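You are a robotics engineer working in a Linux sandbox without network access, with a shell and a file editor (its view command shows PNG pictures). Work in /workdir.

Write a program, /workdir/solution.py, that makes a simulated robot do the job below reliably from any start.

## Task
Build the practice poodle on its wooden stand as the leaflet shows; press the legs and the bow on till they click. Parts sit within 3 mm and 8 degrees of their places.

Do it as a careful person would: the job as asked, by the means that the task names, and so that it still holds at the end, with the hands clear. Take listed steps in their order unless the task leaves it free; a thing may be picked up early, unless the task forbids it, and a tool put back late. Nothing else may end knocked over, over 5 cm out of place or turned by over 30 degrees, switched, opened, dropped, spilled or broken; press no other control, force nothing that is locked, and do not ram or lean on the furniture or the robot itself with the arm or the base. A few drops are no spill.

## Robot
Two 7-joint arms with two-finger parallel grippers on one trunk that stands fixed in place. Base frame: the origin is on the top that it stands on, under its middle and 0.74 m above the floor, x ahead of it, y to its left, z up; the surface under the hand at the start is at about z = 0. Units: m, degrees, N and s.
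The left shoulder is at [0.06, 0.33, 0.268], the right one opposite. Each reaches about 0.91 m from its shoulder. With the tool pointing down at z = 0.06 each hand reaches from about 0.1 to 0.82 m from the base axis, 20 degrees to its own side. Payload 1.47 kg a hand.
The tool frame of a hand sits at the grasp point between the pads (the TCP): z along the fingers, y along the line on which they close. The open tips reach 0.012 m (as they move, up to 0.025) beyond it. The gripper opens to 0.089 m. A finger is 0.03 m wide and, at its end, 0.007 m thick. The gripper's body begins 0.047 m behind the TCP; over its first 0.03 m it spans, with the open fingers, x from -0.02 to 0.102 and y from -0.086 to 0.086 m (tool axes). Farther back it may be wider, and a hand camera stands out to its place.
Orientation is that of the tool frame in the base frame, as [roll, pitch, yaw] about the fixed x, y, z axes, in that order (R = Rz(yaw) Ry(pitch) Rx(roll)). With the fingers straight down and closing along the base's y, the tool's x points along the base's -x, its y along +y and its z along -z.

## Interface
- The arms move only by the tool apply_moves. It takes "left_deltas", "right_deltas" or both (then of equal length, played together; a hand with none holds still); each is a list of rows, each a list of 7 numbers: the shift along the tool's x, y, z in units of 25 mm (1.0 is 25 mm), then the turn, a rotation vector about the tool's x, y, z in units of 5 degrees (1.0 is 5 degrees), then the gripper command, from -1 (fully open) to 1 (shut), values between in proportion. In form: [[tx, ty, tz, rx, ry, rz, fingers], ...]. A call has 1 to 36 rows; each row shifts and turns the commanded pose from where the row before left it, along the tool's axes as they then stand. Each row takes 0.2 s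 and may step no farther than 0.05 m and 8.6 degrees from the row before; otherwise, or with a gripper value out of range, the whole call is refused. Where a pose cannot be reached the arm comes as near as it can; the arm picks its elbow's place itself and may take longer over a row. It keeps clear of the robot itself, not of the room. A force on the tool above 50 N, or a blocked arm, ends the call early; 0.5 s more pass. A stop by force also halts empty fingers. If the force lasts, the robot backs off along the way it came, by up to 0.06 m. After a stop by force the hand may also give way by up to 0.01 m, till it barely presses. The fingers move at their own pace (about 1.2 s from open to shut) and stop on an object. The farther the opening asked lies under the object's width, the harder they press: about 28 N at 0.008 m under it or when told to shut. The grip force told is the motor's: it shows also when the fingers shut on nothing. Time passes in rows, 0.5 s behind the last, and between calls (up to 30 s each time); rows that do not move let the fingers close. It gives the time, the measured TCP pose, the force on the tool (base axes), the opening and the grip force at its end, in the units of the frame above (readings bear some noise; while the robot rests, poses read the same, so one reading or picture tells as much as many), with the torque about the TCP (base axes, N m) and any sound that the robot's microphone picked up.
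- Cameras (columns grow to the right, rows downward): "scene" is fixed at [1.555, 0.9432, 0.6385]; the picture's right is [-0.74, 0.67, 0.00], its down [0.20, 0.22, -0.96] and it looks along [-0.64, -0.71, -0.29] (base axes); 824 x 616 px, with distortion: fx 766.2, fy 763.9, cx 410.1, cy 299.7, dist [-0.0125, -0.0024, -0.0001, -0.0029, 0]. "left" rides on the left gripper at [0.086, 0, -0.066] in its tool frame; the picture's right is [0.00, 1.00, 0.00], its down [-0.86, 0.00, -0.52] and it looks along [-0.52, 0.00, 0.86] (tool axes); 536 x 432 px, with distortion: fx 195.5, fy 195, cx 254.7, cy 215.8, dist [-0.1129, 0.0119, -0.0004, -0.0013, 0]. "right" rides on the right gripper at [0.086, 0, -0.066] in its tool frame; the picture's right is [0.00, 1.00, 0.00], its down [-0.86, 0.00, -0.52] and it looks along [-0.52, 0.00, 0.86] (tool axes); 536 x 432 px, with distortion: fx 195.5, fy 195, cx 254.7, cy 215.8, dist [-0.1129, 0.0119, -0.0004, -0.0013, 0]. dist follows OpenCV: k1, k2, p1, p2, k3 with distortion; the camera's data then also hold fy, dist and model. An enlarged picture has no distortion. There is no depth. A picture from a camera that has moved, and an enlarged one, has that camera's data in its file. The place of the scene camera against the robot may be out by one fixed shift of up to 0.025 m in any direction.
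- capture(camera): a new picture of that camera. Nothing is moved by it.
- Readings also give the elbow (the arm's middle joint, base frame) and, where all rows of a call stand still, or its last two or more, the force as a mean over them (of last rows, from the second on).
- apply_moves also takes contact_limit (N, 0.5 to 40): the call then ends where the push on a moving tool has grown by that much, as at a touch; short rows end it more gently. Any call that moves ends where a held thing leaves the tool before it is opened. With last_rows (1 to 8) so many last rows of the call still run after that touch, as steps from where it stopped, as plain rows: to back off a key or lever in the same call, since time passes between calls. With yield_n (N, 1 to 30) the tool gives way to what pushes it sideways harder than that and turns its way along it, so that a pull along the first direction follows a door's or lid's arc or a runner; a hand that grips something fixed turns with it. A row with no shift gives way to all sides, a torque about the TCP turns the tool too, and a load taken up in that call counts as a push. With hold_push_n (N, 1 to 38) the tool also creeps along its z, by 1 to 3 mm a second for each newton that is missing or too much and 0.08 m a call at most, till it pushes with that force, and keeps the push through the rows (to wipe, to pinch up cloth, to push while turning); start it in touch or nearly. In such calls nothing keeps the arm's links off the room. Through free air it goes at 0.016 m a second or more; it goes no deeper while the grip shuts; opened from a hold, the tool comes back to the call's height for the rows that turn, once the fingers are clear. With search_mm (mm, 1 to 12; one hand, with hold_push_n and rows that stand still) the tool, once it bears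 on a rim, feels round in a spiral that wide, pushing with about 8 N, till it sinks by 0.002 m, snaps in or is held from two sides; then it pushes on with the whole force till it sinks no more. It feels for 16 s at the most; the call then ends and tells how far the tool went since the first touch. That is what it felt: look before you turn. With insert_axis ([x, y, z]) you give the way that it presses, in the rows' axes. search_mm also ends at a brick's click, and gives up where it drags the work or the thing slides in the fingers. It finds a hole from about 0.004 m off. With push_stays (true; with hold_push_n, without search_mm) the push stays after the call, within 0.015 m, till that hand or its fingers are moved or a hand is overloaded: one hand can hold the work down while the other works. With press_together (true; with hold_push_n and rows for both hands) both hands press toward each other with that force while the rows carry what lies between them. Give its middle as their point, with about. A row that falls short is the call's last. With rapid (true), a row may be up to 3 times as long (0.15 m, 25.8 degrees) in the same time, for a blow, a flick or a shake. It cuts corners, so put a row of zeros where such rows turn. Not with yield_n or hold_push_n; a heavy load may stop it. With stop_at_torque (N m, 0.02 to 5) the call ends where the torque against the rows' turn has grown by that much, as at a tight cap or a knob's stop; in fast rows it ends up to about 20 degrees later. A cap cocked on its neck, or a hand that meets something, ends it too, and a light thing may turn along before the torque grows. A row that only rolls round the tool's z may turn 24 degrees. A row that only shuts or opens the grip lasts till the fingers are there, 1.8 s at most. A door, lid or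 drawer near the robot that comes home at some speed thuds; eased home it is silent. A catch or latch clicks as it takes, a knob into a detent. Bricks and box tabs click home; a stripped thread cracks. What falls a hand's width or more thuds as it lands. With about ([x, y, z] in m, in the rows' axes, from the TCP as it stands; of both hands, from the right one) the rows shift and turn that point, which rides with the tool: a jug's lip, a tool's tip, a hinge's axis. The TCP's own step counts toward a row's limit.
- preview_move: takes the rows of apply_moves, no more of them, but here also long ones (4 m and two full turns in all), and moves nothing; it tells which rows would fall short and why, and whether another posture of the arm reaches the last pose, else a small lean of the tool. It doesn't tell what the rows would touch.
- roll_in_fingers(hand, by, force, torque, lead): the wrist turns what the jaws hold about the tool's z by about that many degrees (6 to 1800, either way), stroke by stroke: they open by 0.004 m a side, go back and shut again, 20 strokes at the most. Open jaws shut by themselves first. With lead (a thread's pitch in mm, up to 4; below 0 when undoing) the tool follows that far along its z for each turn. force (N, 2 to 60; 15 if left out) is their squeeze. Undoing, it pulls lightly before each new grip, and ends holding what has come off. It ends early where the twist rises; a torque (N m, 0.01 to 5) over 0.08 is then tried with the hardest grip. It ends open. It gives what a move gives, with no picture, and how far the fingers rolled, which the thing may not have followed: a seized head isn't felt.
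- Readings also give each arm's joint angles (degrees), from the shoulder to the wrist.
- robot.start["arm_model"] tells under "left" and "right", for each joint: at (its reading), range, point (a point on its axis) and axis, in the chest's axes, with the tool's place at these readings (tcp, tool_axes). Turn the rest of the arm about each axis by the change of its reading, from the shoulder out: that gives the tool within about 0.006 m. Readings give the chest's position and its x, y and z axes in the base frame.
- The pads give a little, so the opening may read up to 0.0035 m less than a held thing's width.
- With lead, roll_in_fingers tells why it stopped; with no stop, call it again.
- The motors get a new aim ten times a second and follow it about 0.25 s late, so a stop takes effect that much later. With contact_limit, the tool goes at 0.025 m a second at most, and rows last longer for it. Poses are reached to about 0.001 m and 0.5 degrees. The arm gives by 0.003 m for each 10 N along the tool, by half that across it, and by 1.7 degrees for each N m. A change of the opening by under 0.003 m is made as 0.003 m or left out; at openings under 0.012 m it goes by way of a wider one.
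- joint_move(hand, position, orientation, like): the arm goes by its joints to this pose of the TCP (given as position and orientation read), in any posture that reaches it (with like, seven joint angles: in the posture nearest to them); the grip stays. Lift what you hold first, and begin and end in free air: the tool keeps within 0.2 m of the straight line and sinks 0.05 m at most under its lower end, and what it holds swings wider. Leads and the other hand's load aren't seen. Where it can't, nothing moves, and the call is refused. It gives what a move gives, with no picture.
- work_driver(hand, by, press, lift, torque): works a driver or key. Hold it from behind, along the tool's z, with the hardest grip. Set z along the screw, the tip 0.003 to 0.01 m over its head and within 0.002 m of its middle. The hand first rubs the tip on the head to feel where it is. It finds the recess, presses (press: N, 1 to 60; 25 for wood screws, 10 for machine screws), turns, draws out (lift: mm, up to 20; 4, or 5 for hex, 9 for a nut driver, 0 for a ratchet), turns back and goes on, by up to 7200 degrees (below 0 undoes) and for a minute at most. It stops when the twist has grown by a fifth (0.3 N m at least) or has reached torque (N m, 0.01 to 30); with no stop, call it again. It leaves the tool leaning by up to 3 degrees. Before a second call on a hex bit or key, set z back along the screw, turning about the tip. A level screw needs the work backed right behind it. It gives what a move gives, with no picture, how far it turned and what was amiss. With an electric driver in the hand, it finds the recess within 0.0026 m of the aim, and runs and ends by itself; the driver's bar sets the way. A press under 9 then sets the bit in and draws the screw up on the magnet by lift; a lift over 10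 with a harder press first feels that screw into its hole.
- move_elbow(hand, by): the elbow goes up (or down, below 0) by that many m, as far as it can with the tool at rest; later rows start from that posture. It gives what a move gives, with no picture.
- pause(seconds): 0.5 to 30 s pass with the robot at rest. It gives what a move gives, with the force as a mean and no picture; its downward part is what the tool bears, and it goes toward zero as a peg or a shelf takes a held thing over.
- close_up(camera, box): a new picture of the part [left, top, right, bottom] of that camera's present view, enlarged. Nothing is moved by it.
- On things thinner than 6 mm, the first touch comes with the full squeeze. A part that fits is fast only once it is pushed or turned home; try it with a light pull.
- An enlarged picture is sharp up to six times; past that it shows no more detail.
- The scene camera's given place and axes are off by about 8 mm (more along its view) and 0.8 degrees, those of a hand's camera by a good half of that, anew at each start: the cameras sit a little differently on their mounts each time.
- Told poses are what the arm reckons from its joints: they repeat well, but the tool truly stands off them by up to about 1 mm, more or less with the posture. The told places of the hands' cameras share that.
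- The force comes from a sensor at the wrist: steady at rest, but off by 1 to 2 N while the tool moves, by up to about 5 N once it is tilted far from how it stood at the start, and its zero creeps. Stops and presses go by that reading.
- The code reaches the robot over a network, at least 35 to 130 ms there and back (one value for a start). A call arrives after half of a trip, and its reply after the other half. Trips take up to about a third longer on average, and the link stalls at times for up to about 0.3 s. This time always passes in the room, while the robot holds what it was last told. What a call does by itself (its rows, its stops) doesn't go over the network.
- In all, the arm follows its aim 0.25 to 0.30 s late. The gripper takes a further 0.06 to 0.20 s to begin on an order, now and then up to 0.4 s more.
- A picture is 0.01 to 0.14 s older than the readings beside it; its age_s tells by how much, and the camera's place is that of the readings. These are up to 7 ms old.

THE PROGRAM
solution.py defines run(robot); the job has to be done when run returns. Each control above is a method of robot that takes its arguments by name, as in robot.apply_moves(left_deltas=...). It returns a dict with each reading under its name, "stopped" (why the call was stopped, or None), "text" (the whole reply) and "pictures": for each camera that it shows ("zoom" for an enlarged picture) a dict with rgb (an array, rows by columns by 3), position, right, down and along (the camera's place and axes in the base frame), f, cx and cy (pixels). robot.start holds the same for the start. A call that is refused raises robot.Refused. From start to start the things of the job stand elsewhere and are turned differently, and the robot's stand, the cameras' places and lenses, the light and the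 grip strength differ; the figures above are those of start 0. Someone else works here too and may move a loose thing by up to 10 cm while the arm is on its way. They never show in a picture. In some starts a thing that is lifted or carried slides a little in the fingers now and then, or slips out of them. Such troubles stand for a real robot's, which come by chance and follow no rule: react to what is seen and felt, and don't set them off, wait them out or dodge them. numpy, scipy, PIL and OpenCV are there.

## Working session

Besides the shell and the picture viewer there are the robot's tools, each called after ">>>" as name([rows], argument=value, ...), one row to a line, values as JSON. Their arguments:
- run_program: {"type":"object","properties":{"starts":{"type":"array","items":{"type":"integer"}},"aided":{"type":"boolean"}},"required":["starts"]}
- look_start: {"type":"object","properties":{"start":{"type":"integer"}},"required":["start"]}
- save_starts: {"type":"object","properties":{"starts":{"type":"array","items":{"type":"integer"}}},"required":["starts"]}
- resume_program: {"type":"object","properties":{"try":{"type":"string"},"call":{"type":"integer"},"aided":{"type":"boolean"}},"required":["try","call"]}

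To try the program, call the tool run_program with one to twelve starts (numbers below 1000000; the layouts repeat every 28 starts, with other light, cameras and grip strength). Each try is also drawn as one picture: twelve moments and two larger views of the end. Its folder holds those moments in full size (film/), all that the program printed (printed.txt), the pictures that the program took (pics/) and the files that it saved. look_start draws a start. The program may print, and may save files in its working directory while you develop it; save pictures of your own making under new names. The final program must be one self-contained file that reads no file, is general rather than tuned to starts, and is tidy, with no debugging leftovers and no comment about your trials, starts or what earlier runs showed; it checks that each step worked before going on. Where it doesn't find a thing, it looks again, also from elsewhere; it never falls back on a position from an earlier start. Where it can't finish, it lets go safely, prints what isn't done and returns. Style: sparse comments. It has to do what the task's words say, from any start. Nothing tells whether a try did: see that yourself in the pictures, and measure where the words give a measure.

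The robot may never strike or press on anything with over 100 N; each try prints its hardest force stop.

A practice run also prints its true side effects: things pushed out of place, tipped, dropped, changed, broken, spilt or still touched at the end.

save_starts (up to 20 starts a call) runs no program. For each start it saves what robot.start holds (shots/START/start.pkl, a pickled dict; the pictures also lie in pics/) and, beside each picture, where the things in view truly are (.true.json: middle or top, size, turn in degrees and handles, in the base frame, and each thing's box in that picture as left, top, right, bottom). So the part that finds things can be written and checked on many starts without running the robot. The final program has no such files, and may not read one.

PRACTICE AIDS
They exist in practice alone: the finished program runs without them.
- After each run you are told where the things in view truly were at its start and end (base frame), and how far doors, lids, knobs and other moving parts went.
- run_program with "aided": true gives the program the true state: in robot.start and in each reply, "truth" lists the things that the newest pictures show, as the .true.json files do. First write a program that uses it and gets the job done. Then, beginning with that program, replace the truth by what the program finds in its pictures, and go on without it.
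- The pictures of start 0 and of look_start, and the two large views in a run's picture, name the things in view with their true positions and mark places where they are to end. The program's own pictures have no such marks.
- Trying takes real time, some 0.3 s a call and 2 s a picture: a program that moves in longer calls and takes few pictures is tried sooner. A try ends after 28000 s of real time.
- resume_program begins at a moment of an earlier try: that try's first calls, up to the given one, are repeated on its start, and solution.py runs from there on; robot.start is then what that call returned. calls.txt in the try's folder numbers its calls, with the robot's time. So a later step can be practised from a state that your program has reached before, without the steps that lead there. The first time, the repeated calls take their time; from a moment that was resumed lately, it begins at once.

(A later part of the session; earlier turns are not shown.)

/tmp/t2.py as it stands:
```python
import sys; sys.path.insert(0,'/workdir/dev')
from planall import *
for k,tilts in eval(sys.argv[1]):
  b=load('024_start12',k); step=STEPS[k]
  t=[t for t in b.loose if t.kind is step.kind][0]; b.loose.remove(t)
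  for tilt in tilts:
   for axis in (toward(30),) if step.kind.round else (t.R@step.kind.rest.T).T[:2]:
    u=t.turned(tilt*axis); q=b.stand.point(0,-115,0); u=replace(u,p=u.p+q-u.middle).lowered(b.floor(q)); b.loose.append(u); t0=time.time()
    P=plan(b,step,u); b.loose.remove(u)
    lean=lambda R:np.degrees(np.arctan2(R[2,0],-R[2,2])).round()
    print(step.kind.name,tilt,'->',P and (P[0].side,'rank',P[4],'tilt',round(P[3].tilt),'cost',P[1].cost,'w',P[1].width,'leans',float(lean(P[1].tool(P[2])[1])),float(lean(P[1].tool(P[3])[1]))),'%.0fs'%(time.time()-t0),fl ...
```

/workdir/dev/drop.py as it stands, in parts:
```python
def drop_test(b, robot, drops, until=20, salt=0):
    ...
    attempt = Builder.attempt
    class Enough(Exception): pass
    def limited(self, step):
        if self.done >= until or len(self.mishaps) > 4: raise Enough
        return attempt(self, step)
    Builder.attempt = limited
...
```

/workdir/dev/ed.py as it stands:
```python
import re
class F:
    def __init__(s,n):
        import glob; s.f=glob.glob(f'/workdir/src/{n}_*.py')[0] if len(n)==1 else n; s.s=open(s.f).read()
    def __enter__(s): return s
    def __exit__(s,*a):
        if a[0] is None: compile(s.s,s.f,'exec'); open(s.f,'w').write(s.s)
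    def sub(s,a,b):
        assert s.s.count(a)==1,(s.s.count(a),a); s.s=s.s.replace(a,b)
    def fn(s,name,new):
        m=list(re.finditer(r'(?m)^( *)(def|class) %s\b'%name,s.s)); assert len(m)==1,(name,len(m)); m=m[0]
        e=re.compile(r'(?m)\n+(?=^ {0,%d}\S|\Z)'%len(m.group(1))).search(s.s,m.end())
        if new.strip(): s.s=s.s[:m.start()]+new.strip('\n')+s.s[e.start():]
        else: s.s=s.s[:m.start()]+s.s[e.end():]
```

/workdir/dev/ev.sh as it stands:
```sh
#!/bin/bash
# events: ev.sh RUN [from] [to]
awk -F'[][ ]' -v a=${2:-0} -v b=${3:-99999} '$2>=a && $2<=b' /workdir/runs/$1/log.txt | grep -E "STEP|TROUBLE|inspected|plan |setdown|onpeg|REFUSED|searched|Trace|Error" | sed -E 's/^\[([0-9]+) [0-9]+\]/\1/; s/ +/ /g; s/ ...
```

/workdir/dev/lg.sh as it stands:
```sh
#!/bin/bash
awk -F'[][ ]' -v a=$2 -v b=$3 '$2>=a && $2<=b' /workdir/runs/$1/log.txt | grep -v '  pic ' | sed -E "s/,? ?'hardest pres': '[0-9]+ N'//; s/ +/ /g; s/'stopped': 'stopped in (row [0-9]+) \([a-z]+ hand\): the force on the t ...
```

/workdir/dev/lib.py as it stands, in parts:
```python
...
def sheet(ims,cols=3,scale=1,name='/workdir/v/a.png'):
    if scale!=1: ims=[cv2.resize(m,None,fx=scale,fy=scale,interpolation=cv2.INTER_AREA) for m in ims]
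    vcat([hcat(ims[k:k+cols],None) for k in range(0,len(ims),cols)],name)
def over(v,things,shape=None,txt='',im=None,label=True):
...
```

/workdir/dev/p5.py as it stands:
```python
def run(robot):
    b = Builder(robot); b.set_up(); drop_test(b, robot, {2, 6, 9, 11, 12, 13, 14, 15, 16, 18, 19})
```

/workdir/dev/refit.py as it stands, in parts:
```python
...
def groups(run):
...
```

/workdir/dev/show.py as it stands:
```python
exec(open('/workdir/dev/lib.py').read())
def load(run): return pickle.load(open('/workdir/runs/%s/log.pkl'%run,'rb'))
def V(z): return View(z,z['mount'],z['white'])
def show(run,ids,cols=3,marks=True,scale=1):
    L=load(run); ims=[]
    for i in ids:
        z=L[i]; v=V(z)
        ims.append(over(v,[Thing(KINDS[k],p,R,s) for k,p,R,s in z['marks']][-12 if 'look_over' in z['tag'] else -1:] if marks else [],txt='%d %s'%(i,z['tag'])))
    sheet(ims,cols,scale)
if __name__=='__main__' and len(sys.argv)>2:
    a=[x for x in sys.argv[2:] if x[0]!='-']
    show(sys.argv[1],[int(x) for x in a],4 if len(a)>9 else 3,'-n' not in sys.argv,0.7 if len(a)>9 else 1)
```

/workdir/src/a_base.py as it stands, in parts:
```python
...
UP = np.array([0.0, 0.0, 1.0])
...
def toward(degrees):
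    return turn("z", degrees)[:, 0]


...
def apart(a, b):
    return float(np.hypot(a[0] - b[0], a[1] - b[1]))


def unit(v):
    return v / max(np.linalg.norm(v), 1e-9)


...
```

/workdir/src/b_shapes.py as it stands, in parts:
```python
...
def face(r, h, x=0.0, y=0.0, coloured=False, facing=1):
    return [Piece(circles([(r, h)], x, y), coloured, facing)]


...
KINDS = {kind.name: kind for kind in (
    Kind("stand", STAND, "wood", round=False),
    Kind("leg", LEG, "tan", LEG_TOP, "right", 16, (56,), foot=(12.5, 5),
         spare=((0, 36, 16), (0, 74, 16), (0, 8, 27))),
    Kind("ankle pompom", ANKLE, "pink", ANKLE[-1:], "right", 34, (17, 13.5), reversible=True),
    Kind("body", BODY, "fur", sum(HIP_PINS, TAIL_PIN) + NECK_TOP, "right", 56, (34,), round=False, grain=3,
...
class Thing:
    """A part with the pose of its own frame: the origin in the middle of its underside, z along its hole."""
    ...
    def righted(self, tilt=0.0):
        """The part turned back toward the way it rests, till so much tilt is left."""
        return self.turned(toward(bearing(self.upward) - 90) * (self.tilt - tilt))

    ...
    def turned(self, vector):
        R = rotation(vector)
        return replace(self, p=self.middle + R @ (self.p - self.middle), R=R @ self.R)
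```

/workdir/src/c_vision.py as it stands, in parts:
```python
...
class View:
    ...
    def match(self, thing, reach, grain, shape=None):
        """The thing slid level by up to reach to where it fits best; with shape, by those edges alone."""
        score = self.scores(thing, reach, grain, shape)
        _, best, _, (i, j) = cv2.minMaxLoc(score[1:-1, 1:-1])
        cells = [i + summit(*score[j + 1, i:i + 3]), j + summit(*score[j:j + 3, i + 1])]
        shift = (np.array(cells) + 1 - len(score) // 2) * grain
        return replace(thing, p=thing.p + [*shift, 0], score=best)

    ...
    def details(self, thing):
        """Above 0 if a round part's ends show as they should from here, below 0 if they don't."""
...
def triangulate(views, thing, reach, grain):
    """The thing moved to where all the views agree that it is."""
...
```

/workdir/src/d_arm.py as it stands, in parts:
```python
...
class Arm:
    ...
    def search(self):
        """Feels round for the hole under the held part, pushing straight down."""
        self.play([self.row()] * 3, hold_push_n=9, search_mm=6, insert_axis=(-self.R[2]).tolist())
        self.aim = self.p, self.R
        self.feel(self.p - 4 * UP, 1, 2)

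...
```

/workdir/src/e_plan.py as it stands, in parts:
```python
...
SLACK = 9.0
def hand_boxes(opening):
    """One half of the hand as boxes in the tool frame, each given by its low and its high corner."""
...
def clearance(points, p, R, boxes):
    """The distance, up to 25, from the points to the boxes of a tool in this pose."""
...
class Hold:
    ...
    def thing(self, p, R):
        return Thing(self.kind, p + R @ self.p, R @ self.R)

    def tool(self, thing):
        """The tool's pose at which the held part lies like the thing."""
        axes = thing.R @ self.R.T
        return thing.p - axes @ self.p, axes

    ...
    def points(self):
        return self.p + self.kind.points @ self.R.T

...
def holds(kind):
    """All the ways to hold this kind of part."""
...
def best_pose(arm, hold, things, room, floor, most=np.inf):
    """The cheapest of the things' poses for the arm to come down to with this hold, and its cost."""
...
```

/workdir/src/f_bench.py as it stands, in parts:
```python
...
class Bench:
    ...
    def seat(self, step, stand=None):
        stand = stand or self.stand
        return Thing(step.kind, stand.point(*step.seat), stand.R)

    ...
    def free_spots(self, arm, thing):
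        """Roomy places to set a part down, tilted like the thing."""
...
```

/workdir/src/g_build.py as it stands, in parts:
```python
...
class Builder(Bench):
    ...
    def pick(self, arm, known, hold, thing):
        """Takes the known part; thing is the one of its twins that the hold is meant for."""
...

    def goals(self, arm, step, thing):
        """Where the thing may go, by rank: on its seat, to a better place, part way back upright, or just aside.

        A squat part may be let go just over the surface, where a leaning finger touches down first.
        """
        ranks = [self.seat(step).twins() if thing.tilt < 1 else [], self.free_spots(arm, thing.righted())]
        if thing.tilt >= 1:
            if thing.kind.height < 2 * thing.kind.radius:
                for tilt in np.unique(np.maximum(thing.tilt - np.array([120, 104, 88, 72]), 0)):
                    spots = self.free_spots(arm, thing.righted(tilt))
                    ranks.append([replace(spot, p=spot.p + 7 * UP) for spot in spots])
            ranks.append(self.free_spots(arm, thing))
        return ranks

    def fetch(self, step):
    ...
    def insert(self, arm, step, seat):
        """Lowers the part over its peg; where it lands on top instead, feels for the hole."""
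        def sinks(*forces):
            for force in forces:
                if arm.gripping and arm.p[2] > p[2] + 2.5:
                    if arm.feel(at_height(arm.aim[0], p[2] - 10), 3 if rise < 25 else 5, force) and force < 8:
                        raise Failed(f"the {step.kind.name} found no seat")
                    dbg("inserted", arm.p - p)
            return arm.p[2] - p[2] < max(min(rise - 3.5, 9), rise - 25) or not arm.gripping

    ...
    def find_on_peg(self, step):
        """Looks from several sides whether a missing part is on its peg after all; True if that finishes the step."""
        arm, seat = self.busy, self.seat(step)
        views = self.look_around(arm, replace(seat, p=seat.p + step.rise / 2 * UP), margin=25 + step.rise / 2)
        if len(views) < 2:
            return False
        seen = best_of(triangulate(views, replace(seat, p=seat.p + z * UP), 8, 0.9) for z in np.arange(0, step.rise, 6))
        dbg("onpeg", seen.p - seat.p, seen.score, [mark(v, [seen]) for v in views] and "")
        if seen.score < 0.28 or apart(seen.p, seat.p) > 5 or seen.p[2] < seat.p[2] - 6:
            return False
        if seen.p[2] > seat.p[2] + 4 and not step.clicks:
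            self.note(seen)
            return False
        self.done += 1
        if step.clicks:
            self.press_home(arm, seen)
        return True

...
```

```bash
cd /workdir && cat > /tmp/e12.py <<'EOF'
import sys; sys.path.insert(0,'/workdir/dev')
from ed import F
with F('e') as f:
    f.fn('plan_move','''
def plan_move(thing, choices, room, floor):
    """The best arm and hold that take the thing to a goal, with that goal and its rank; None if there is none.

    Each choice is an arm, what it costs to use it, and lists of goals by rank; rank 0 needs an exact hold.
    """
    plan, most, twins = None, np.inf, thing.twins()
    for hold, (arm, handicap, ranks) in product(holds(thing.kind), choices):
        costs = {rank: hold.cost + handicap + 60 * rank for rank in range(not hold.exact, len(ranks)) if ranks[rank]}
        twin, first = best_pose(arm, hold, twins, room, floor, most - min(costs.values())) if costs else (None, 0)
        if twin and clearance(hold.points, 0, np.eye(3), hand_boxes(hold.width + SLACK)) > 1:
            p, R = hold.tool(twin)
            hold = replace(hold, p=R.T @ (thing.p - p), R=R.T @ thing.R)
            for rank, cost in costs.items():
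                goal, second = best_pose(arm, hold, ranks[rank], room, floor, most - cost - first)
                if goal:
                    plan, most = (arm, hold, goal, rank), cost + first + second
    return plan
''')
with F('g') as f:
    f.sub('''    def pick(self, arm, known, hold, thing):
        """Takes the known part; thing is the one of its twins that the hold is meant for."""
''','''    def pick(self, arm, thing, hold):
''')
    f.sub('self.loose.remove(known)','self.loose.remove(thing)')
    f.sub('arm, hold, start, goal, rank = plan','arm, hold, goal, rank = plan')
    f.sub('for t in plan[2:4]]','for t in (thing, goal)], "tilt", goal.tilt')
    f.sub('thing, hold, start)','thing, hold)')
EOF
python /tmp/e12.py; sed -i "s/'rank',P\[4\],'tilt',round(P\[3\].tilt)/'rank',P[3],'tilt',round(P[2].tilt)/; s/tool(P\[2\])/tool(u)/; s/tool(P\[3\])/tool(P[2])/" /tmp/t2.py; sed -i 's/P\[4\]/P[3]/g' dev/planall.py; timeout 500 python /tmp/t2.py "[(9,(180,158,127,88)),(11,(90,)),(12,(180,140,102)),(16,(105,)),(14,(90,)),(19,(90,))]" &  (timeout 300 python /tmp/t2.py "[(15,(60,110)),(8,(90,))]"; python dev/planall.py 024_start{8,11,17} 022_start6 ); wait
```

```text
hip rosette 180 -> ('right', 'rank', 4, 'tilt', 92, 'cost', 46.5, 'w', 27, 'leans', -36.0, 52.0) 26s
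hip rosette 158 -> ('right', 'rank', 4, 'tilt', 70, 'cost', 19.5, 'w', 27, 'leans', 50.0, -38.0) 21s
hip rosette 127 -> ('right', 'rank', 4, 'tilt', 39, 'cost', 13.5, 'w', 27, 'leans', 55.0, -33.0) 14s
hip rosette 88 -> ('right', 'rank', 1, 'tilt', 0, 'cost', 32.0, 'w', 27, 'leans', -40.0, 48.0) 8s
head 60 -> ('left', 'rank', 1, 'tilt', 0, 'cost', 12.5, 'w', 6, 'leans', 0.0, 60.0) 71s
tail 90 -> ('right', 'rank', 1, 'tilt', 0, 'cost', 31.0, 'w', 13, 'leans', 54.0, -36.0) 2s
head 60 -> ('left', 'rank', 1, 'tilt', 0, 'cost', 0.0, 'w', 6, 'leans', 60.0, -0.0) 0s
tail pompom 180 -> ('right', 'rank', 3, 'tilt', 76, 'cost', 26.0, 'w', 33, 'leans', -48.0, 56.0) 63s
tail pompom 140 -> ('right', 'rank', 3, 'tilt', 36, 'cost', 16.0, 'w', 33, 'leans', -44.0, 60.0) 35s
head 110 -> ('right', 'rank', 3, 'tilt', 6, 'cost', 21.0, 'w', 42, 'leans', -41.0, 67.0) 108s
tail pompom 102 -> ('right', 'rank', 1, 'tilt', 0, 'cost', 15.0, 'w', 33, 'leans', -42.0, 60.0) 10s
head 110 -> ('left', 'rank', 1, 'tilt', 0, 'cost', 10.5, 'w', 6, 'leans', 62.0, -48.0) 2s
body 90 -> ('right', 'rank', 1, 'tilt', 0, 'cost', 17.0, 'w', 20, 'leans', -18.0, 72.0) 18s
ear 105 -> ('right', 'rank', 2, 'tilt', 105, 'cost', 9.5, 'w', 22, 'leans', 57.0, 57.0) 21s
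body 90 -> ('left', 'rank', 1, 'tilt', 0, 'cost', 3.5, 'w', 56, 'leans', 78.0, -12.0) 2s
024_start8 anklm:r2 anklm:r2 anklm:r2 anklm:r2 collr:l1 earr:l2 earr:l2 boww:l2R
024_start11 anklm:r2 anklm:r2 anklm:r2 anklm:r2 bodyy:l4 collr:l2 earr:l2 earr:l2(4s) boww:l2
collar 90 -> ('right', 'rank', 2, 'tilt', 0, 'cost', 6.75, 'w', 33, 'leans', 54.0, -36.0) 45s
024_start17 anklm:r2 anklm:r2 anklm:r2 anklm:r2 collr:l1 earr:l2 earr:l2 boww:l1R
bow 90 -> ('left', 'rank', 5, 'tilt', 90, 'cost', 6.0, 'w', 19, 'leans', 54.0, 54.0) 16s
bow 90 -> ('right', 'rank', 4, 'tilt', 18, 'cost', 13.5, 'w', 47, 'leans', -18.0, 54.0) 11s
022_start6 legg:r2(4s) legg:r2 anklm:r2 anklm:r2 anklm:r2 anklm:r2 neckf:l3 collr:r8(3s) headd:l2 earr:r2(11s) earr:r2(11s) topkt:r3(6s) boww:r5R
```

```bash
cd /workdir && python - <<'EOF'
import sys; sys.path.insert(0,'/workdir/dev')
from ed import F
with F('g') as f:
    f.fn('goals','''
    def goals(self, arm, step, thing):
        """Where the thing may go, by rank: on its seat, to a better place, part way back upright, or just aside.

        A part that is turned far may be let go just over the surface, as the leaning fingers touch down first.
        """
        upright = self.free_spots(arm, thing.righted())
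        if thing.tilt < 1:
            return [self.seat(step).twins(), upright]
        tilts = [tilt for tilt in sorted({max(thing.tilt - by, 0) for by in (120, 104, 88, 72)})
                 if tilt < 10 or thing.kind.height < 2 * thing.kind.radius]
        partly = [[spot.raised(7) for spot in self.free_spots(arm, thing.righted(tilt))] for tilt in tilts]
        return [[], upright, *partly, self.free_spots(arm, thing)]
''')
    f.sub('replace(seat, p=seat.p + step.rise / 2 * UP)','seat.raised(step.rise / 2)')
    f.sub('replace(seat, p=seat.p + z * UP)','seat.raised(z)')
with F('b') as f:
    f.fn('lowered','''
    def raised(self, by):
        return replace(self, p=self.p + by * UP)

    def lowered(self, floor):
        return self.raised(floor - self.points[:, 2].min())
''')
with F('/workdir/dev/drop.py') as f:
    f.sub('''        if self.done >= until or len(self.mishaps) > 4: raise Enough
''','''        count[self.done] = count.get(self.done, 0) + 1
        if self.done >= until: raise Enough
        if len(self.mishaps) > 3 or count[self.done] > 7:
            if self.done not in (4, 5, 6, 7, 9, 10, 12, 16, 17): raise Enough
            print("SKIPPED", self.done); self.done += 1; return
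''')
    f.sub('    class Enough','    count = {}\n    class Enough')
EOF
sed -i 's/{2, 6, 9,/{10,/' dev/p5.py && python dev/build.py dev/drop.py dev/p5.py; cat dev/p5.py
```

```text
1648 lines
def run(robot):
    b = Builder(robot); b.set_up(); drop_test(b, robot, {10, 11, 12, 13, 14, 15, 16, 18, 19})
```

>>> run_program(starts=[25,26], aided=true)

```text
start 25: the program ran to its end; ended at 1629 s after 1031 calls; force stops 0; side effects: pd pompom on the floor; picture: runs/029_start25/film.png
truly, at the start (base frame, m): poodle stand middle [0.52, 0.031, 0.019], turned 76.0 degrees; ankle pompom middle [0.526, -0.339, 0.018], turned 85.0 degrees; ankle pompom middle [0.531, -0.284, 0.018], turned 85.0 degrees; ankle pompom middle [0.536, -0.23, 0.018], turned 85.0 degrees; ankle pompom middle [0.542, -0.175, 0.018], turned 85.0 degrees; poodle body middle [0.393, -0.261, 0.064], turned 85.0 degrees; hip rosette middle [0.463, -0.333, 0.014], turned 85.0 degrees; hip rosette middle [0.469, -0.273, 0.014], turned 85.0 degrees; poodle tail middle [0.477, -0.169, 0.032], turned 85.0 degrees; tail pompom middle [0.474, -0.219, 0.02], turned 85.0 degrees; neck ruff middle [0.626, 0.234, 0.016], turned 85.0 degrees; poodle collar middle [0.45, 0.406, 0.01], turned -67.0 degrees; poodle head middle [0.438, 0.268, 0.041], turned 85.0 degrees; poodle ear middle [0.515, 0.235, 0.025], turned 85.0 degrees; poodle ear middle [0.446, 0.483, 0.021], turned -120.0 degrees; topknot middle [0.531, 0.472, 0.011], turned -140.0 degrees
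truly, at the end (base frame, m): poodle stand middle [0.52, 0.031, 0.019], turned 76.0 degrees; ankle pompom middle [0.528, -0.02, 0.048], turned 90.0 degrees; ankle pompom middle [0.551, 0.073, 0.048], turned 39.0 degrees; ankle pompom middle [0.488, -0.011, 0.048], turned 70.0 degrees; ankle pompom middle [0.513, 0.082, 0.048], turned 69.0 degrees; poodle body middle [0.52, 0.031, 0.163], turned 75.0 degrees; hip rosette middle [0.525, -0.01, 0.176], turned 132.0 degrees; hip rosette middle [0.496, -0.002, 0.176], turned 24.0 degrees; poodle tail middle [0.502, -0.038, 0.192], turned 140.0 degrees; tail pompom middle [0.913, -0.122, -0.723], turned 69.0 degrees; neck ruff middle [0.533, 0.08, 0.184], turned -41.0 degrees; poodle collar middle [0.533, 0.081, 0.201], turned -167.0 degrees; poodle head middle [0.538, 0.096, 0.245], turned 74.0 degrees; poodle ear middle [0.501, 0.09, 0.233], turned 165.0 degrees; poodle ear middle [0.567, 0.071, 0.233], turned -152.0 degrees; topknot middle [0.534, 0.08, 0.259], turned -114.0 degrees
hip rosette: DROPPED 0.04 [ 474.4 -270.3  250.6]
tail: DROPPED 0.28 [494.2 -81.7 259.3]
tail pompom: DROPPED 0.26 [ 489.2 -122.4  299.3]
tail pompom: the tail pompom is not in its place
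tail pompom: no tail pompom was found
tail pompom: no tail pompom was found
SKIPPED 12
neck ruff: DROPPED 0.66 [539.2  91.8 313. ]
collar: DROPPED 0.79 [530.3 101.8 298. ]
head: DROPPED 0.32 [492.9 155.4 355.8]
ear: DROPPED 0.07 [502.9 177.4 304.4]
topknot: DROPPED 0.84 [534.6  96.2 365.7]
bow: DROPPED 0.11 [521.6 298.2 354.1]
real 2072 cpu 188 calls [1031, 1628.8] pics 338

start 26: the program ran to its end; ended at 1583 s after 958 calls; force stops 0; side effects: none; picture: runs/029_start26/film.png
truly, at the start (base frame, m): poodle stand middle [0.522, 0.076, 0.019], turned 85.0 degrees; ankle pompom middle [0.534, -0.308, 0.018], turned 84.0 degrees; ankle pompom middle [0.54, -0.253, 0.018], turned 84.0 degrees; ankle pompom middle [0.546, -0.198, 0.018], turned 84.0 degrees; ankle pompom middle [0.551, -0.144, 0.018], turned 84.0 degrees; poodle body middle [0.402, -0.229, 0.064], turned 84.0 degrees; hip rosette middle [0.472, -0.301, 0.014], turned 84.0 degrees; hip rosette middle [0.478, -0.242, 0.014], turned 84.0 degrees; poodle tail middle [0.487, -0.137, 0.032], turned 84.0 degrees; tail pompom middle [0.484, -0.187, 0.02], turned 84.0 degrees; neck ruff middle [0.634, 0.266, 0.016], turned 85.0 degrees; poodle collar middle [0.633, 0.346, 0.01], turned 139.0 degrees; poodle head middle [0.446, 0.298, 0.041], turned 85.0 degrees; poodle ear middle [0.524, 0.265, 0.025], turned 85.0 degrees; poodle ear middle [0.559, 0.337, 0.025], turned 29.0 degrees; topknot middle [0.487, 0.415, 0.015], turned -29.0 degrees
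truly, at the end (base frame, m): poodle stand middle [0.522, 0.075, 0.019], turned 85.0 degrees; ankle pompom middle [0.538, 0.026, 0.048], turned 23.0 degrees; ankle pompom middle [0.546, 0.121, 0.048], turned 47.0 degrees; ankle pompom middle [0.498, 0.029, 0.048], turned 76.0 degrees; ankle pompom middle [0.506, 0.125, 0.048], turned 79.0 degrees; poodle body middle [0.522, 0.075, 0.163], turned 86.0 degrees; hip rosette middle [0.534, 0.037, 0.176], turned -162.0 degrees; hip rosette middle [0.504, 0.038, 0.176], turned 35.0 degrees; poodle tail middle [0.517, 0.005, 0.192], turned 4.0 degrees; tail pompom middle [0.517, 0.004, 0.222], turned 161.0 degrees; neck ruff middle [0.525, 0.127, 0.184], turned -171.0 degrees; poodle collar middle [0.526, 0.127, 0.201], turned -159.0 degrees; poodle head middle [0.527, 0.143, 0.245], turned 85.0 degrees; poodle ear middle [0.492, 0.13, 0.233], turned 38.0 degrees; poodle ear middle [0.56, 0.124, 0.233], turned 27.0 degrees; topknot middle [0.525, 0.127, 0.259], turned 38.0 degrees
ankle pompom: the ankle pompom has moved
hip rosette: DROPPED 0.10 [ 487.4 -220.1  250. ]
tail: DROPPED 0.88 [524.6  37.4 259. ]
tail pompom: DROPPED 0.31 [502.  -79.7 299.9]
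neck ruff: DROPPED 0.75 [524.9 123.2 312.9]
collar: DROPPED 0.49 [559.8 192.4 299.6]
head: DROPPED 0.10 [477.5 221.4 355.3]
ear: DROPPED 0.08 [504.3 206.1 305. ]
topknot: DROPPED 0.05 [496.1 349.5 366.1]
bow: DROPPED 0.56 [534.6 204.4 347.5]
real 2012 cpu 233 calls [958, 1582.6] pics 307
```

```bash
cd /workdir && for r in 029_start25 029_start26; do dev/ev.sh $r | grep -E "; .*; " | grep -v DROPPED | sed -E 's/hip rosette/hr/g; s/ \[[^]]*\] clear \[[^]]*\]//g; s/setdown \[[^]]*\]/sd/g; s/ sunk [-0-9.]+//g; s/; [0-9]+ /; /g; s/REFUSED[^;]*/REF/g' | cut -c1-260; done
```

```text
303 STEP 10 hr; I [462 -358 14] tilt 156 0.68 ; plan left 3 20 tilt 52; REF; nothing moved {'hand': 'left', 'position': [; sd [0.3 -0.2 -3.9]; I [471 346 14 ] tilt 0.0 0.94 
387 STEP 11 tail; onpeg [-1. 0.5 -0.5] 0.06 ; I [515 -158 11] tilt 90 0.75 ; plan right 1 10 tilt 0.0; sd [0.3 -0. 0.6]; I [429 -166 31] tilt 0.0 0.95 
471 STEP 12 tail pompom; I [535 -216 20 ] tilt 0.0 0.92 ; plan right 0 0.0 tilt 0.0; searched [6.3 -0.1 12]; T the tail pompom is not in its place
508 STEP 12 tail pompom; onpeg [-4.9 7. 1.8] 0.09 ; T no tail pompom was found
537 STEP 12 tail pompom; onpeg [-2.1 8.1 -3.4] 0.09 ; T no tail pompom was found
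583 STEP 13 neck ruff; onpeg [-4. -4. -10] 0.14 ; I [568 179 24 ] tilt 27 0.65 ; plan left 1 0.0 tilt 0.0; sd [-0.3 -0.4 1.4]; I [632 303 15] tilt 0.0 0.7 
675 STEP 14 collar; onpeg [-2.5 -2.5 -0.7] 0.13 ; I [511 187 15] tilt 28 0.78 ; plan left 1 0.75 tilt 0.0; sd [0.5 -0.2 1.1]; I [577 272 9.5] tilt 0.0 0.85 
766 STEP 15 head; I [468 203 40] tilt 0.0 0.65 ; plan left 0 0.0 tilt 0.0
814 STEP 16 ear; I [499 197 16] tilt 88 0.91 ; plan left 1 16 tilt 0.0; sd [0.3 -0.1 0.6]; I [570 324 24] tilt 0.0 1.04 
914 STEP 18 topknot; onpeg [-2.7 -0.2 1.2] 0.1 ; I [428 351 15 ] tilt 0.0 0.64 ; plan left 0 0.0 tilt 0.0
970 STEP 19 bow; I [511 338 10] tilt 0.0 0.8 ; plan left 1 0.75 tilt 0.0; sd [0.2 0.2 0. ]; I [576 372 10] tilt 0.0 0.77 
223 STEP 7 ankle pompom; plan right 0 1.5 tilt 0.0; T the ankle pompom has moved
231 STEP 7 ankle pompom; I [595 -231 17] tilt 0.0 0.88 ; plan right 0 1.5 tilt 0.0
323 STEP 10 hr; I [461 -302 13] tilt 178 0.63 ; plan right 5 26 tilt 106; REF; nothing moved {'hand': 'right', 'position': ; sd [0.4 -0.3 -7.5]; I [566 -215 14] tilt 157 0.7 
363 STEP 10 hr; plan right 4 19 tilt 69; sd [-0.5 0.1 -5.4]; I [557 -304 14 ] tilt 0.0 0.9 
430 STEP 11 tail; onpeg [-8.7 3.9 -5.4] 0.06 ; I [457 -149 10] tilt 90 0.74 ; plan right 1 34 tilt 0.0; sd [0.2 -0.5 1.1]; I [533 -310 31] tilt 0.0 0.99 
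518 STEP 12 tail pompom; I [526 -43 18] tilt 17 1.02 ; plan left 1 1.5 tilt 0.0; sd [-0.2 -0.2 1. ]; I [398 -197 20 ] tilt 0.0 1.06 
600 STEP 13 neck ruff; onpeg [-6.2 -3.7 -14] 0.13 ; I [584 195 24] tilt 34 0.51 ; plan left 1 9.5 tilt 0.0; sd [1.5 -0.1 2.6]; I [585 278 15] tilt 0.0 0.81 
694 STEP 14 collar; I [582 238 9.5] tilt 0.0 0.84 ; plan left 0 1.5 tilt 0.0
748 STEP 15 head; I [461 258 40] tilt 0.0 0.7 ; plan left 0 0.0 tilt 0.0
798 STEP 16 ear; I [519 249 24] tilt 0.0 1.08 ; plan left 0 1.5 tilt 0.0
873 STEP 18 topknot; I [489 396 15 ] tilt 0.0 0.65 ; plan left 0 0.0 tilt 0.0
920 STEP 19 bow; I [536 249 10] tilt 0.0 0.78 ; plan left 0 2.25 tilt 90
```

```bash
cd /workdir && dev/lg.sh 029_start25 484 507 170 | grep -vE "seen .* \| tail pompom \[.*s0.92" | sed -E 's/\[[-0-9, ]+\] *(\{|$)/\1/' | tail -32; python - <<'EOF'
import sys; sys.path.insert(0,'/workdir/dev')
from show import *
L=load('029_start25'); ids=[i for i,z in enumerate(L) if 476<=z['call']<=507]
print(ids,[[ (x['tilt']) for x in L[i]['truth'] or [] if 'tail pom' in x['name']] for i in ids])
ims=[over(V(L[i]),[],txt=str(i)+L[i]['tag']) for i in ids]; sheet(ims,5,0.55)
EOF
```

```text
[484 725] inspected [ 535.4 -216.9 20. ] tilt 0.0 sunk 0.0 0.92 
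[484 725] plan right 0 0.0 [ 0. 0. 31.5] clear [24.9, 16.7] tilt 0.0
[485 731] r apply 1  [ 511.1 -179.9 105.9] [-179.9, -0.2, 123.6] F [-0.1, -0.2, 0.7] w 41.5 0.1 
[486 734] r joint 0 [ 450.1 -234.2 97.9] [-179.9, 0.0, 12.0] F [0.0, -0.4, 0.5] w 41.5 0.0 
[487 734] seen 157 meas | tail pompom [ 535.1 -217.2 4. ] -3.0 s0.95
[488 736] r apply 7  [ 535.5 -217.1 67.5] [-179.9, 0.0, 12.1] F [0.0, -0.3, 0.3] w 41.5 0.1 
[489 736] seen 158 confirm [-0.5 -0.4 0. ] 0.93 | tail pompom [ 534.6 -216.9 4. ] -3.0 s0.93
[490 738] r apply 7 {cl5} [ 535.4 -217.1 35.1] [-179.9, 0.0, 12.1] F [-0.2, -0.2, 0.4] w 41.5 0.1 
[491 738] seen 159 confirm [-0.8 -0.5 0. ] 0.76 | tail pompom [ 534.3 -216.9 4. ] -3.0 s0.76
[492 740] r apply 1  [ 535.4 -217.2 35.8] [-179.9, 0.0, 12.0] F [-0.1, -0.3, 0.8] w 27.5 15.9 
[492 740] hold [-0.3 0. 0.3] 27.5
[493 744] r apply 14  [ 535. -217.5 300.2] [-179.9, 0.0, 12.1] F [-0.2, 0.0, 0.3] w 27.5 15.2 
[494 745] r joint 0 [427.3 -80.1 299.4] [-179.9, 0.1, 30.2] F [-0.1, -0.7, 0.2] w 27.5 15.4 
[495 745] seen 160 peg [ 0.1 -0.7] | stand [521.5 31.3 0. ] 75.2 s0.75
[496 748] r apply 8  [504. -37.4 290. ] [-179.9, 0.0, 30.2] F [-0.3, -0.1, 0.7] w 27.5 15.2 
[497 748] seen 161 peg [ 0.4 -0.6] | stand [521.8 31.4 0. ] 75.2 s0.58
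[498 750] r apply 7  [503.8 -37.9 257.4] [-179.9, 0.1, 30.2] F [-0.3, 0.0, 0.4] w 27.5 15.1 
[499 752] r apply 10 {cl6} [504.1 -37.6 251. ] [-179.9, 0.0, 30.2] F [-0.3, -0.1, 0.8] w 27.5 15.2 {row 6 touch}
[499 752] inserted [ 0.5 -0. 13.2]
[500 753] r apply 8 {cl10} [504.1 -37.3 251. ] [180.0, -0.2, 30.2] F [-0.1, -0.5, 0.8] w 27.5 15.0 {row 4 touch}
[500 753] inserted [ 0.5 0.3 13.2]
[501 770] r apply 3 {'hold_push_n': 9, 'search_mm': 6, 'insert_axis': [-0.0034906514152237326, -1.227316859253591e-16, 0.9999939076577904]} [510.2 -37.5 250.8] [-179.9, -
[502 772] r apply 4 {cl2} [509.9 -37.7 250.6] [-179.9, -0.4, 30.1] F [-0.2, -0.4, 0.4] w 27.5 15.2 {row 3 touch}
[502 772] searched [ 6.3 -0.1 12.8]
[503 773] r apply 8 {cl10} [510.4 -38.5 250. ] [-179.8, -0.4, 30.1] F [-0.5, -0.3, 1.1] w 27.5 15.2 {row 5 touch}
[503 773] inserted [ 6.8 -0.9 12.2]
[504 775] r apply 8 {cl16} [511.5 -38.5 231.5] [-180.0, -0.2, 30.1] F [0.9, -0.7, 6.6] w 27.5 14.8 
[504 775] inserted [ 7.9 -0.9 -6.3]
[505 777] r apply 1  [511.8 -38.8 231.5] [-180.0, -0.2, 30.1] F [0.2, -0.4, 0.6] w 42.5 0.8 
[506 778] r apply 5  [509.8 -38.5 276.9] [-180.0, -0.2, 30.1] F [-0.4, -0.6, 0.7] w 42.0 0.0 {'heard': 'thud'}
[507 778] seen 162 check [ 8.5 -9. ] 0.0 | tail pompom [511.8 -46.7 206. ] 15.2 s0.04
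[507 778] TROUBLE the tail pompom is not in its place
[153, 154, 155, 156, 157, 158, 159, 160, 161, 162] [[152], [152], [152], [152], [152], [152], [152], [152], [152], [109]]
```

View /workdir/v/a.png

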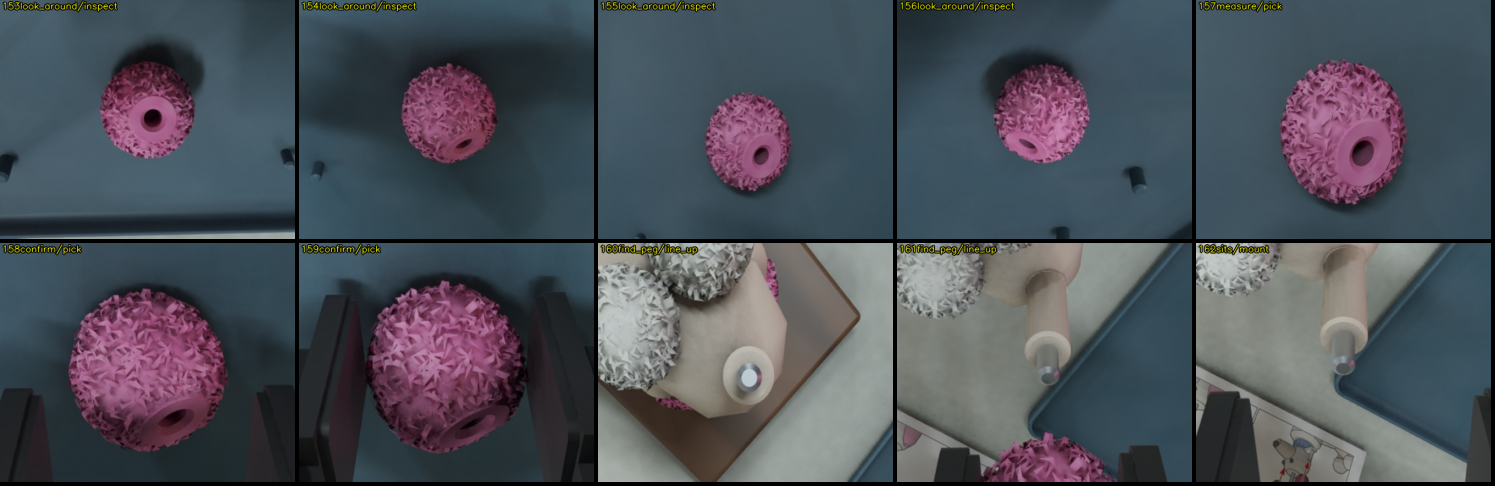

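```bash
cd /workdir && grep -E "^\[484 .*fit" runs/029_start25/log.txt; cat > /tmp/t.py <<'EOF'
import sys; sys.path.insert(0,'/workdir/dev')
from show import *
L=load('029_start25'); views=[V(L[i]) for i in range(153,157)]
k,p,R,s=L[153]['marks'][0]; t=Thing(KINDS[k],p,np.eye(3))
print('rest',[round(v.details(v.match(t,3,.6)),2) for v in views],[round(v.match(t,3,.6).score,2) for v in views])
res=[]
for tilt in (135,145,152,160):
    for a in range(0,360,15):
        u=triangulate(views,t.turned(toward(a)*tilt),4,0.6); res.append((u.score,tilt,a,u))
for s,tilt,a,u in sorted(res,key=lambda r:-r[0])[:4]:
    print(round(s,2),tilt,a,np.array([v.details(v.match(u,3,.6)) for v in views]),[round(v.match(u,3,.6).score,2) for v in views])
    print('   ',[[round(v.match(u,3,0.4,face(r,0,facing=0)).score,2) for r in (3,3.5,4,4.5,8.5,9,9.5,10)] for v in views[::2]])
EOF
python /tmp/t.py
```

```text
[484 725] fit 0.92 1.34 0.93
rest [np.float64(0.33), np.float64(0.11), np.float64(0.14), np.float64(-0.01)] [0.88, 0.88, 0.92, 0.88]
0.93 160 150 [0.22 0.06 0.1  0.09] [0.88, 0.88, 0.92, 0.9]
    [[0.94, 0.88, 0.73, 0.65, 0.41, 0.32, 0.31, 0.33], [0.79, 0.76, 0.53, 0.38, 0.29, 0.31, 0.34, 0.3]]
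0.93 160 165 [0.22 0.07 0.1  0.08] [0.88, 0.91, 0.92, 0.86]
    [[0.96, 0.86, 0.74, 0.65, 0.4, 0.28, 0.24, 0.26], [0.79, 0.76, 0.53, 0.38, 0.29, 0.32, 0.33, 0.28]]
0.92 152 150 [0.24 0.04 0.15 0.07] [0.88, 0.86, 0.91, 0.85]
    [[0.96, 0.85, 0.76, 0.63, 0.41, 0.3, 0.31, 0.3], [0.75, 0.82, 0.65, 0.44, 0.38, 0.32, 0.31, 0.34]]
0.92 160 135 [0.2  0.04 0.1  0.05] [0.88, 0.85, 0.92, 0.91]
    [[0.74, 0.76, 0.74, 0.67, 0.35, 0.34, 0.31, 0.36], [0.77, 0.74, 0.52, 0.39, 0.29, 0.25, 0.3, 0.3]]
```

```bash
cd /workdir && cat > /tmp/t.py <<'EOF'
import sys; sys.path.insert(0,'/workdir/dev')
from refit import *
import collections
D=collections.defaultdict(list); N=collections.defaultdict(list); rs=(2.8,3.2,3.6,4.2,4.8)
for run in ('029_start25','029_start26','028_start24','028_start22','026_start22','027_start23'):
    L,G=groups(run)
    for g in G:
        k,p,R,s=L[g[0]]['marks'][0]; t=Thing(KINDS[k],p,R)
        if not t.kind.foot or s<0.5 or (run,g[0])==('029_start25',153): continue
        for i in g:
            v=V(L[i]); u=v.match(t,3,0.6); under=u.R[:,2]@unit(u.p-v.eye)
            if under>0.3: D[k].append([under]+[v.match(u,4,0.4,face(r,0,facing=0)).score for r in rs])
            elif t.tilt<1 and not t.kind.mark:
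                for a in (0,120,240):
                    w=u.turned(toward(a)*130); under=w.R[:,2]@unit(w.p-v.eye)
                    if under>0.3: N[k].append([under,v.match(w,4,0.4,face(3.2,0,facing=0)).score])
for k in D:
    a=np.array(D[k]); print(k,len(a),'steep',np.median(a[a[:,0]>0.6],0),'flat',np.median(a[a[:,0]<=0.6],0),'false',np.percentile(np.array(N[k])[:,1],[50,95]) if N[k] else '')
EOF
python /tmp/t.py 2>&1 | grep -v -i warn | grep -v "ret = \|return _m"
```

```text
hip rosette 67 steep [0.87 0.85 0.92 0.8  0.57 0.44] flat [0.46 0.81 0.76 0.63 0.49 0.45] false [0.26 0.34]
tail 2 steep [nan nan nan nan nan nan] flat [0.35 0.61 0.62 0.62 0.62 0.66] false 
ear 1 steep [nan nan nan nan nan nan] flat [0.42 0.66 0.57 0.55 0.55 0.63] false [0.29 0.39]
leg 6 steep [nan nan nan nan nan nan] flat [0.42 0.76 0.79 0.81 0.72 0.58] false 
```

```bash
cd /workdir && python - <<'EOF'
import re,glob
for f in sorted(glob.glob('/workdir/runs/02[2-9]_*/log.txt')):
    cur=[];st=''
    for l in list(open(f))+['STEP 0 x']:
        m=re.search(r'STEP (\d+ .*)',l)
        if m:
            if any('S' in c for c in cur): print(f.split('/')[3],st,*cur[:12])
            cur=[];st=m[1]
        m=re.search(r'(inserted|searched) \[(.*)\]',l)
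        if m: x=[float(a) for a in m[2].split()]; cur.append(('S' if m[1][0]=='s' else 'i')+'%.0f/%.0f'%((x[0]**2+x[1]**2)**.5,x[2]))
        if 'TROUBLE' in l: cur.append('T')
EOF
```

```text
022_start4 13 neck ruff i0/34 i1/33 S1/-1
022_start9 9 hip rosette i0/8 i1/8 S3/-0
022_start9 15 head i1/13 i0/13 S2/0
024_start11 13 neck ruff i1/34 i2/33 S1/-1
024_start11 18 topknot i1/30 i1/29 S3/-6
024_start13 11 tail i0/13 i1/13 S1/-0
024_start18 13 neck ruff i1/33 i1/32 S9/-0 T
024_start19 12 tail pompom i0/13 i1/13 S5/13 i4/13 i5/12 i6/12 i5/12 S3/11 i5/-6 T
024_start19 12 tail pompom i1/13 i0/13 S6/13 i7/12 i7/12 i4/13 i5/12 S8/12 i9/11 i9/2 T
024_start7 10 hip rosette i1/9 i1/9 S1/-0
024_start8 13 neck ruff i1/34 i1/33 S1/-0
026_start20 1 leg i1/9 i1/9 i2/10 S5/8 i5/8 i5/8 T
028_start22 7 ankle pompom i0/67 i1/66 S0/0
029_start25 12 tail pompom i0/13 i1/13 S6/13 i7/12 i8/-6 T
```

```bash
cd /workdir && python - <<'EOF'
import sys,re; sys.path.insert(0,'/workdir/dev')
from ed import F
with F('b') as f:
    f.sub('''    """A kind of part. Its sharpest feature is mark; foot gives the radii of its underside and of the hole there.
''','''    """A kind of part, with mark as its sharpest feature.
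''')
    f.sub('    foot: tuple = ()\n','')
    f.sub(''' foot=(12.5, 5),
         spare''',' spare')
    f.s=re.sub(r', foot=\([^)]*\)','',f.s)
with F('c') as f:
    f.sub('''        if kind.foot and under > 0.3:
            rims = [piece for r in kind.foot for piece in face(r, 0, facing=0)]
            merit += under * (self.match(thing, 3, 0.4, rims).score - 0.25)
''','''        if kind.round and not kind.reversible and under > 0.3:
            hole = self.match(thing, 5, 0.4, face(3.1, 0, facing=0))
            merit += 2 * under * (hole.score - 0.4 - 0.03 * apart(hole.p, thing.p))
''')
with F('g') as f:
    f.sub('if sinks(10, 16):','if sinks(6):')
EOF
(python dev/refit.py 029_start25; python dev/refit.py 024_start19) | grep -E "pompom|ear|ros|tail" | sed -E 's/ +/ /g; s/low.*\(([0-9]+), array.*/true \1/' & (python dev/refit.py 028_start24;python dev/refit.py 029_start26) | grep -E "tail|ear|ros|leg" | sed -E 's/ +/ /g; s/low.*\(([0-9]+), array.*/true \1/'; wait
```

```text
99 hip rosette fit 0.59 5.74 0.85 was 0.68/156 now [ 463. -359. 15.] 0.85/156 true 156
111 tail pompom fit 0.77 1.71 0.92 was 0.83/0 now [ 414. -222. 21.] 0.92/100 low 2.4 [ 0.09 0.33 -0.02] 3s
37 leg fit 0.06 -2.8 0.52 was 0.52/96 now [ 641. -115. 10.] 0.52/96 low -1.7 [ 0.13 -0.09 -0.04 0.2 ] 5sTraceback (most recent call last):
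  File "/workdir/dev/refit.py", line 24, in <module>
    ims+=[over(v,[t],t.kind.shape+[pc for r in t.kind.foot for pc in face(r,0,facing=-1)]+face(2,t.kind.height),txt=str(i),label=False) for v,i in zip(views,g)]+[0*views[0].rgb]*(4-len(g))
                                               ^^^^^^^^^^^
AttributeError: 'Kind' object has no attribute 'foot'
Traceback (most recent call last):
  File "/workdir/dev/refit.py", line 24, in <module>
    ims+=[over(v,[t],t.kind.shape+[pc for r in t.kind.foot for pc in face(r,0,facing=-1)]+face(2,t.kind.height),txt=str(i),label=False) for v,i in zip(views,g)]+[0*views[0].rgb]*(4-len(g))
                                               ^^^^^^^^^^^
AttributeError: 'Kind' object has no attribute 'foot'
Traceback (most recent call last):
  File "/workdir/dev/refit.py", line 24, in <module>
    ims+=[over(v,[t],t.kind.shape+[pc for r in t.kind.foot for pc in face(r,0,facing=-1)]+face(2,t.kind.height),txt=str(i),label=False) for v,i in zip(views,g)]+[0*views[0].rgb]*(4-len(g))
                                               ^^^^^^^^^^^
AttributeError: 'Kind' object has no attribute 'foot'
Traceback (most recent call last):
  File "/workdir/dev/refit.py", line 24, in <module>
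    ims+=[over(v,[t],t.kind.shape+[pc for r in t.kind.foot for pc in face(r,0,facing=-1)]+face(2,t.kind.height),txt=str(i),label=False) for v,i in zip(views,g)]+[0*views[0].rgb]*(4-len(g))
                                               ^^^^^^^^^^^
AttributeError: 'Kind' object has no attribute 'foot'
```

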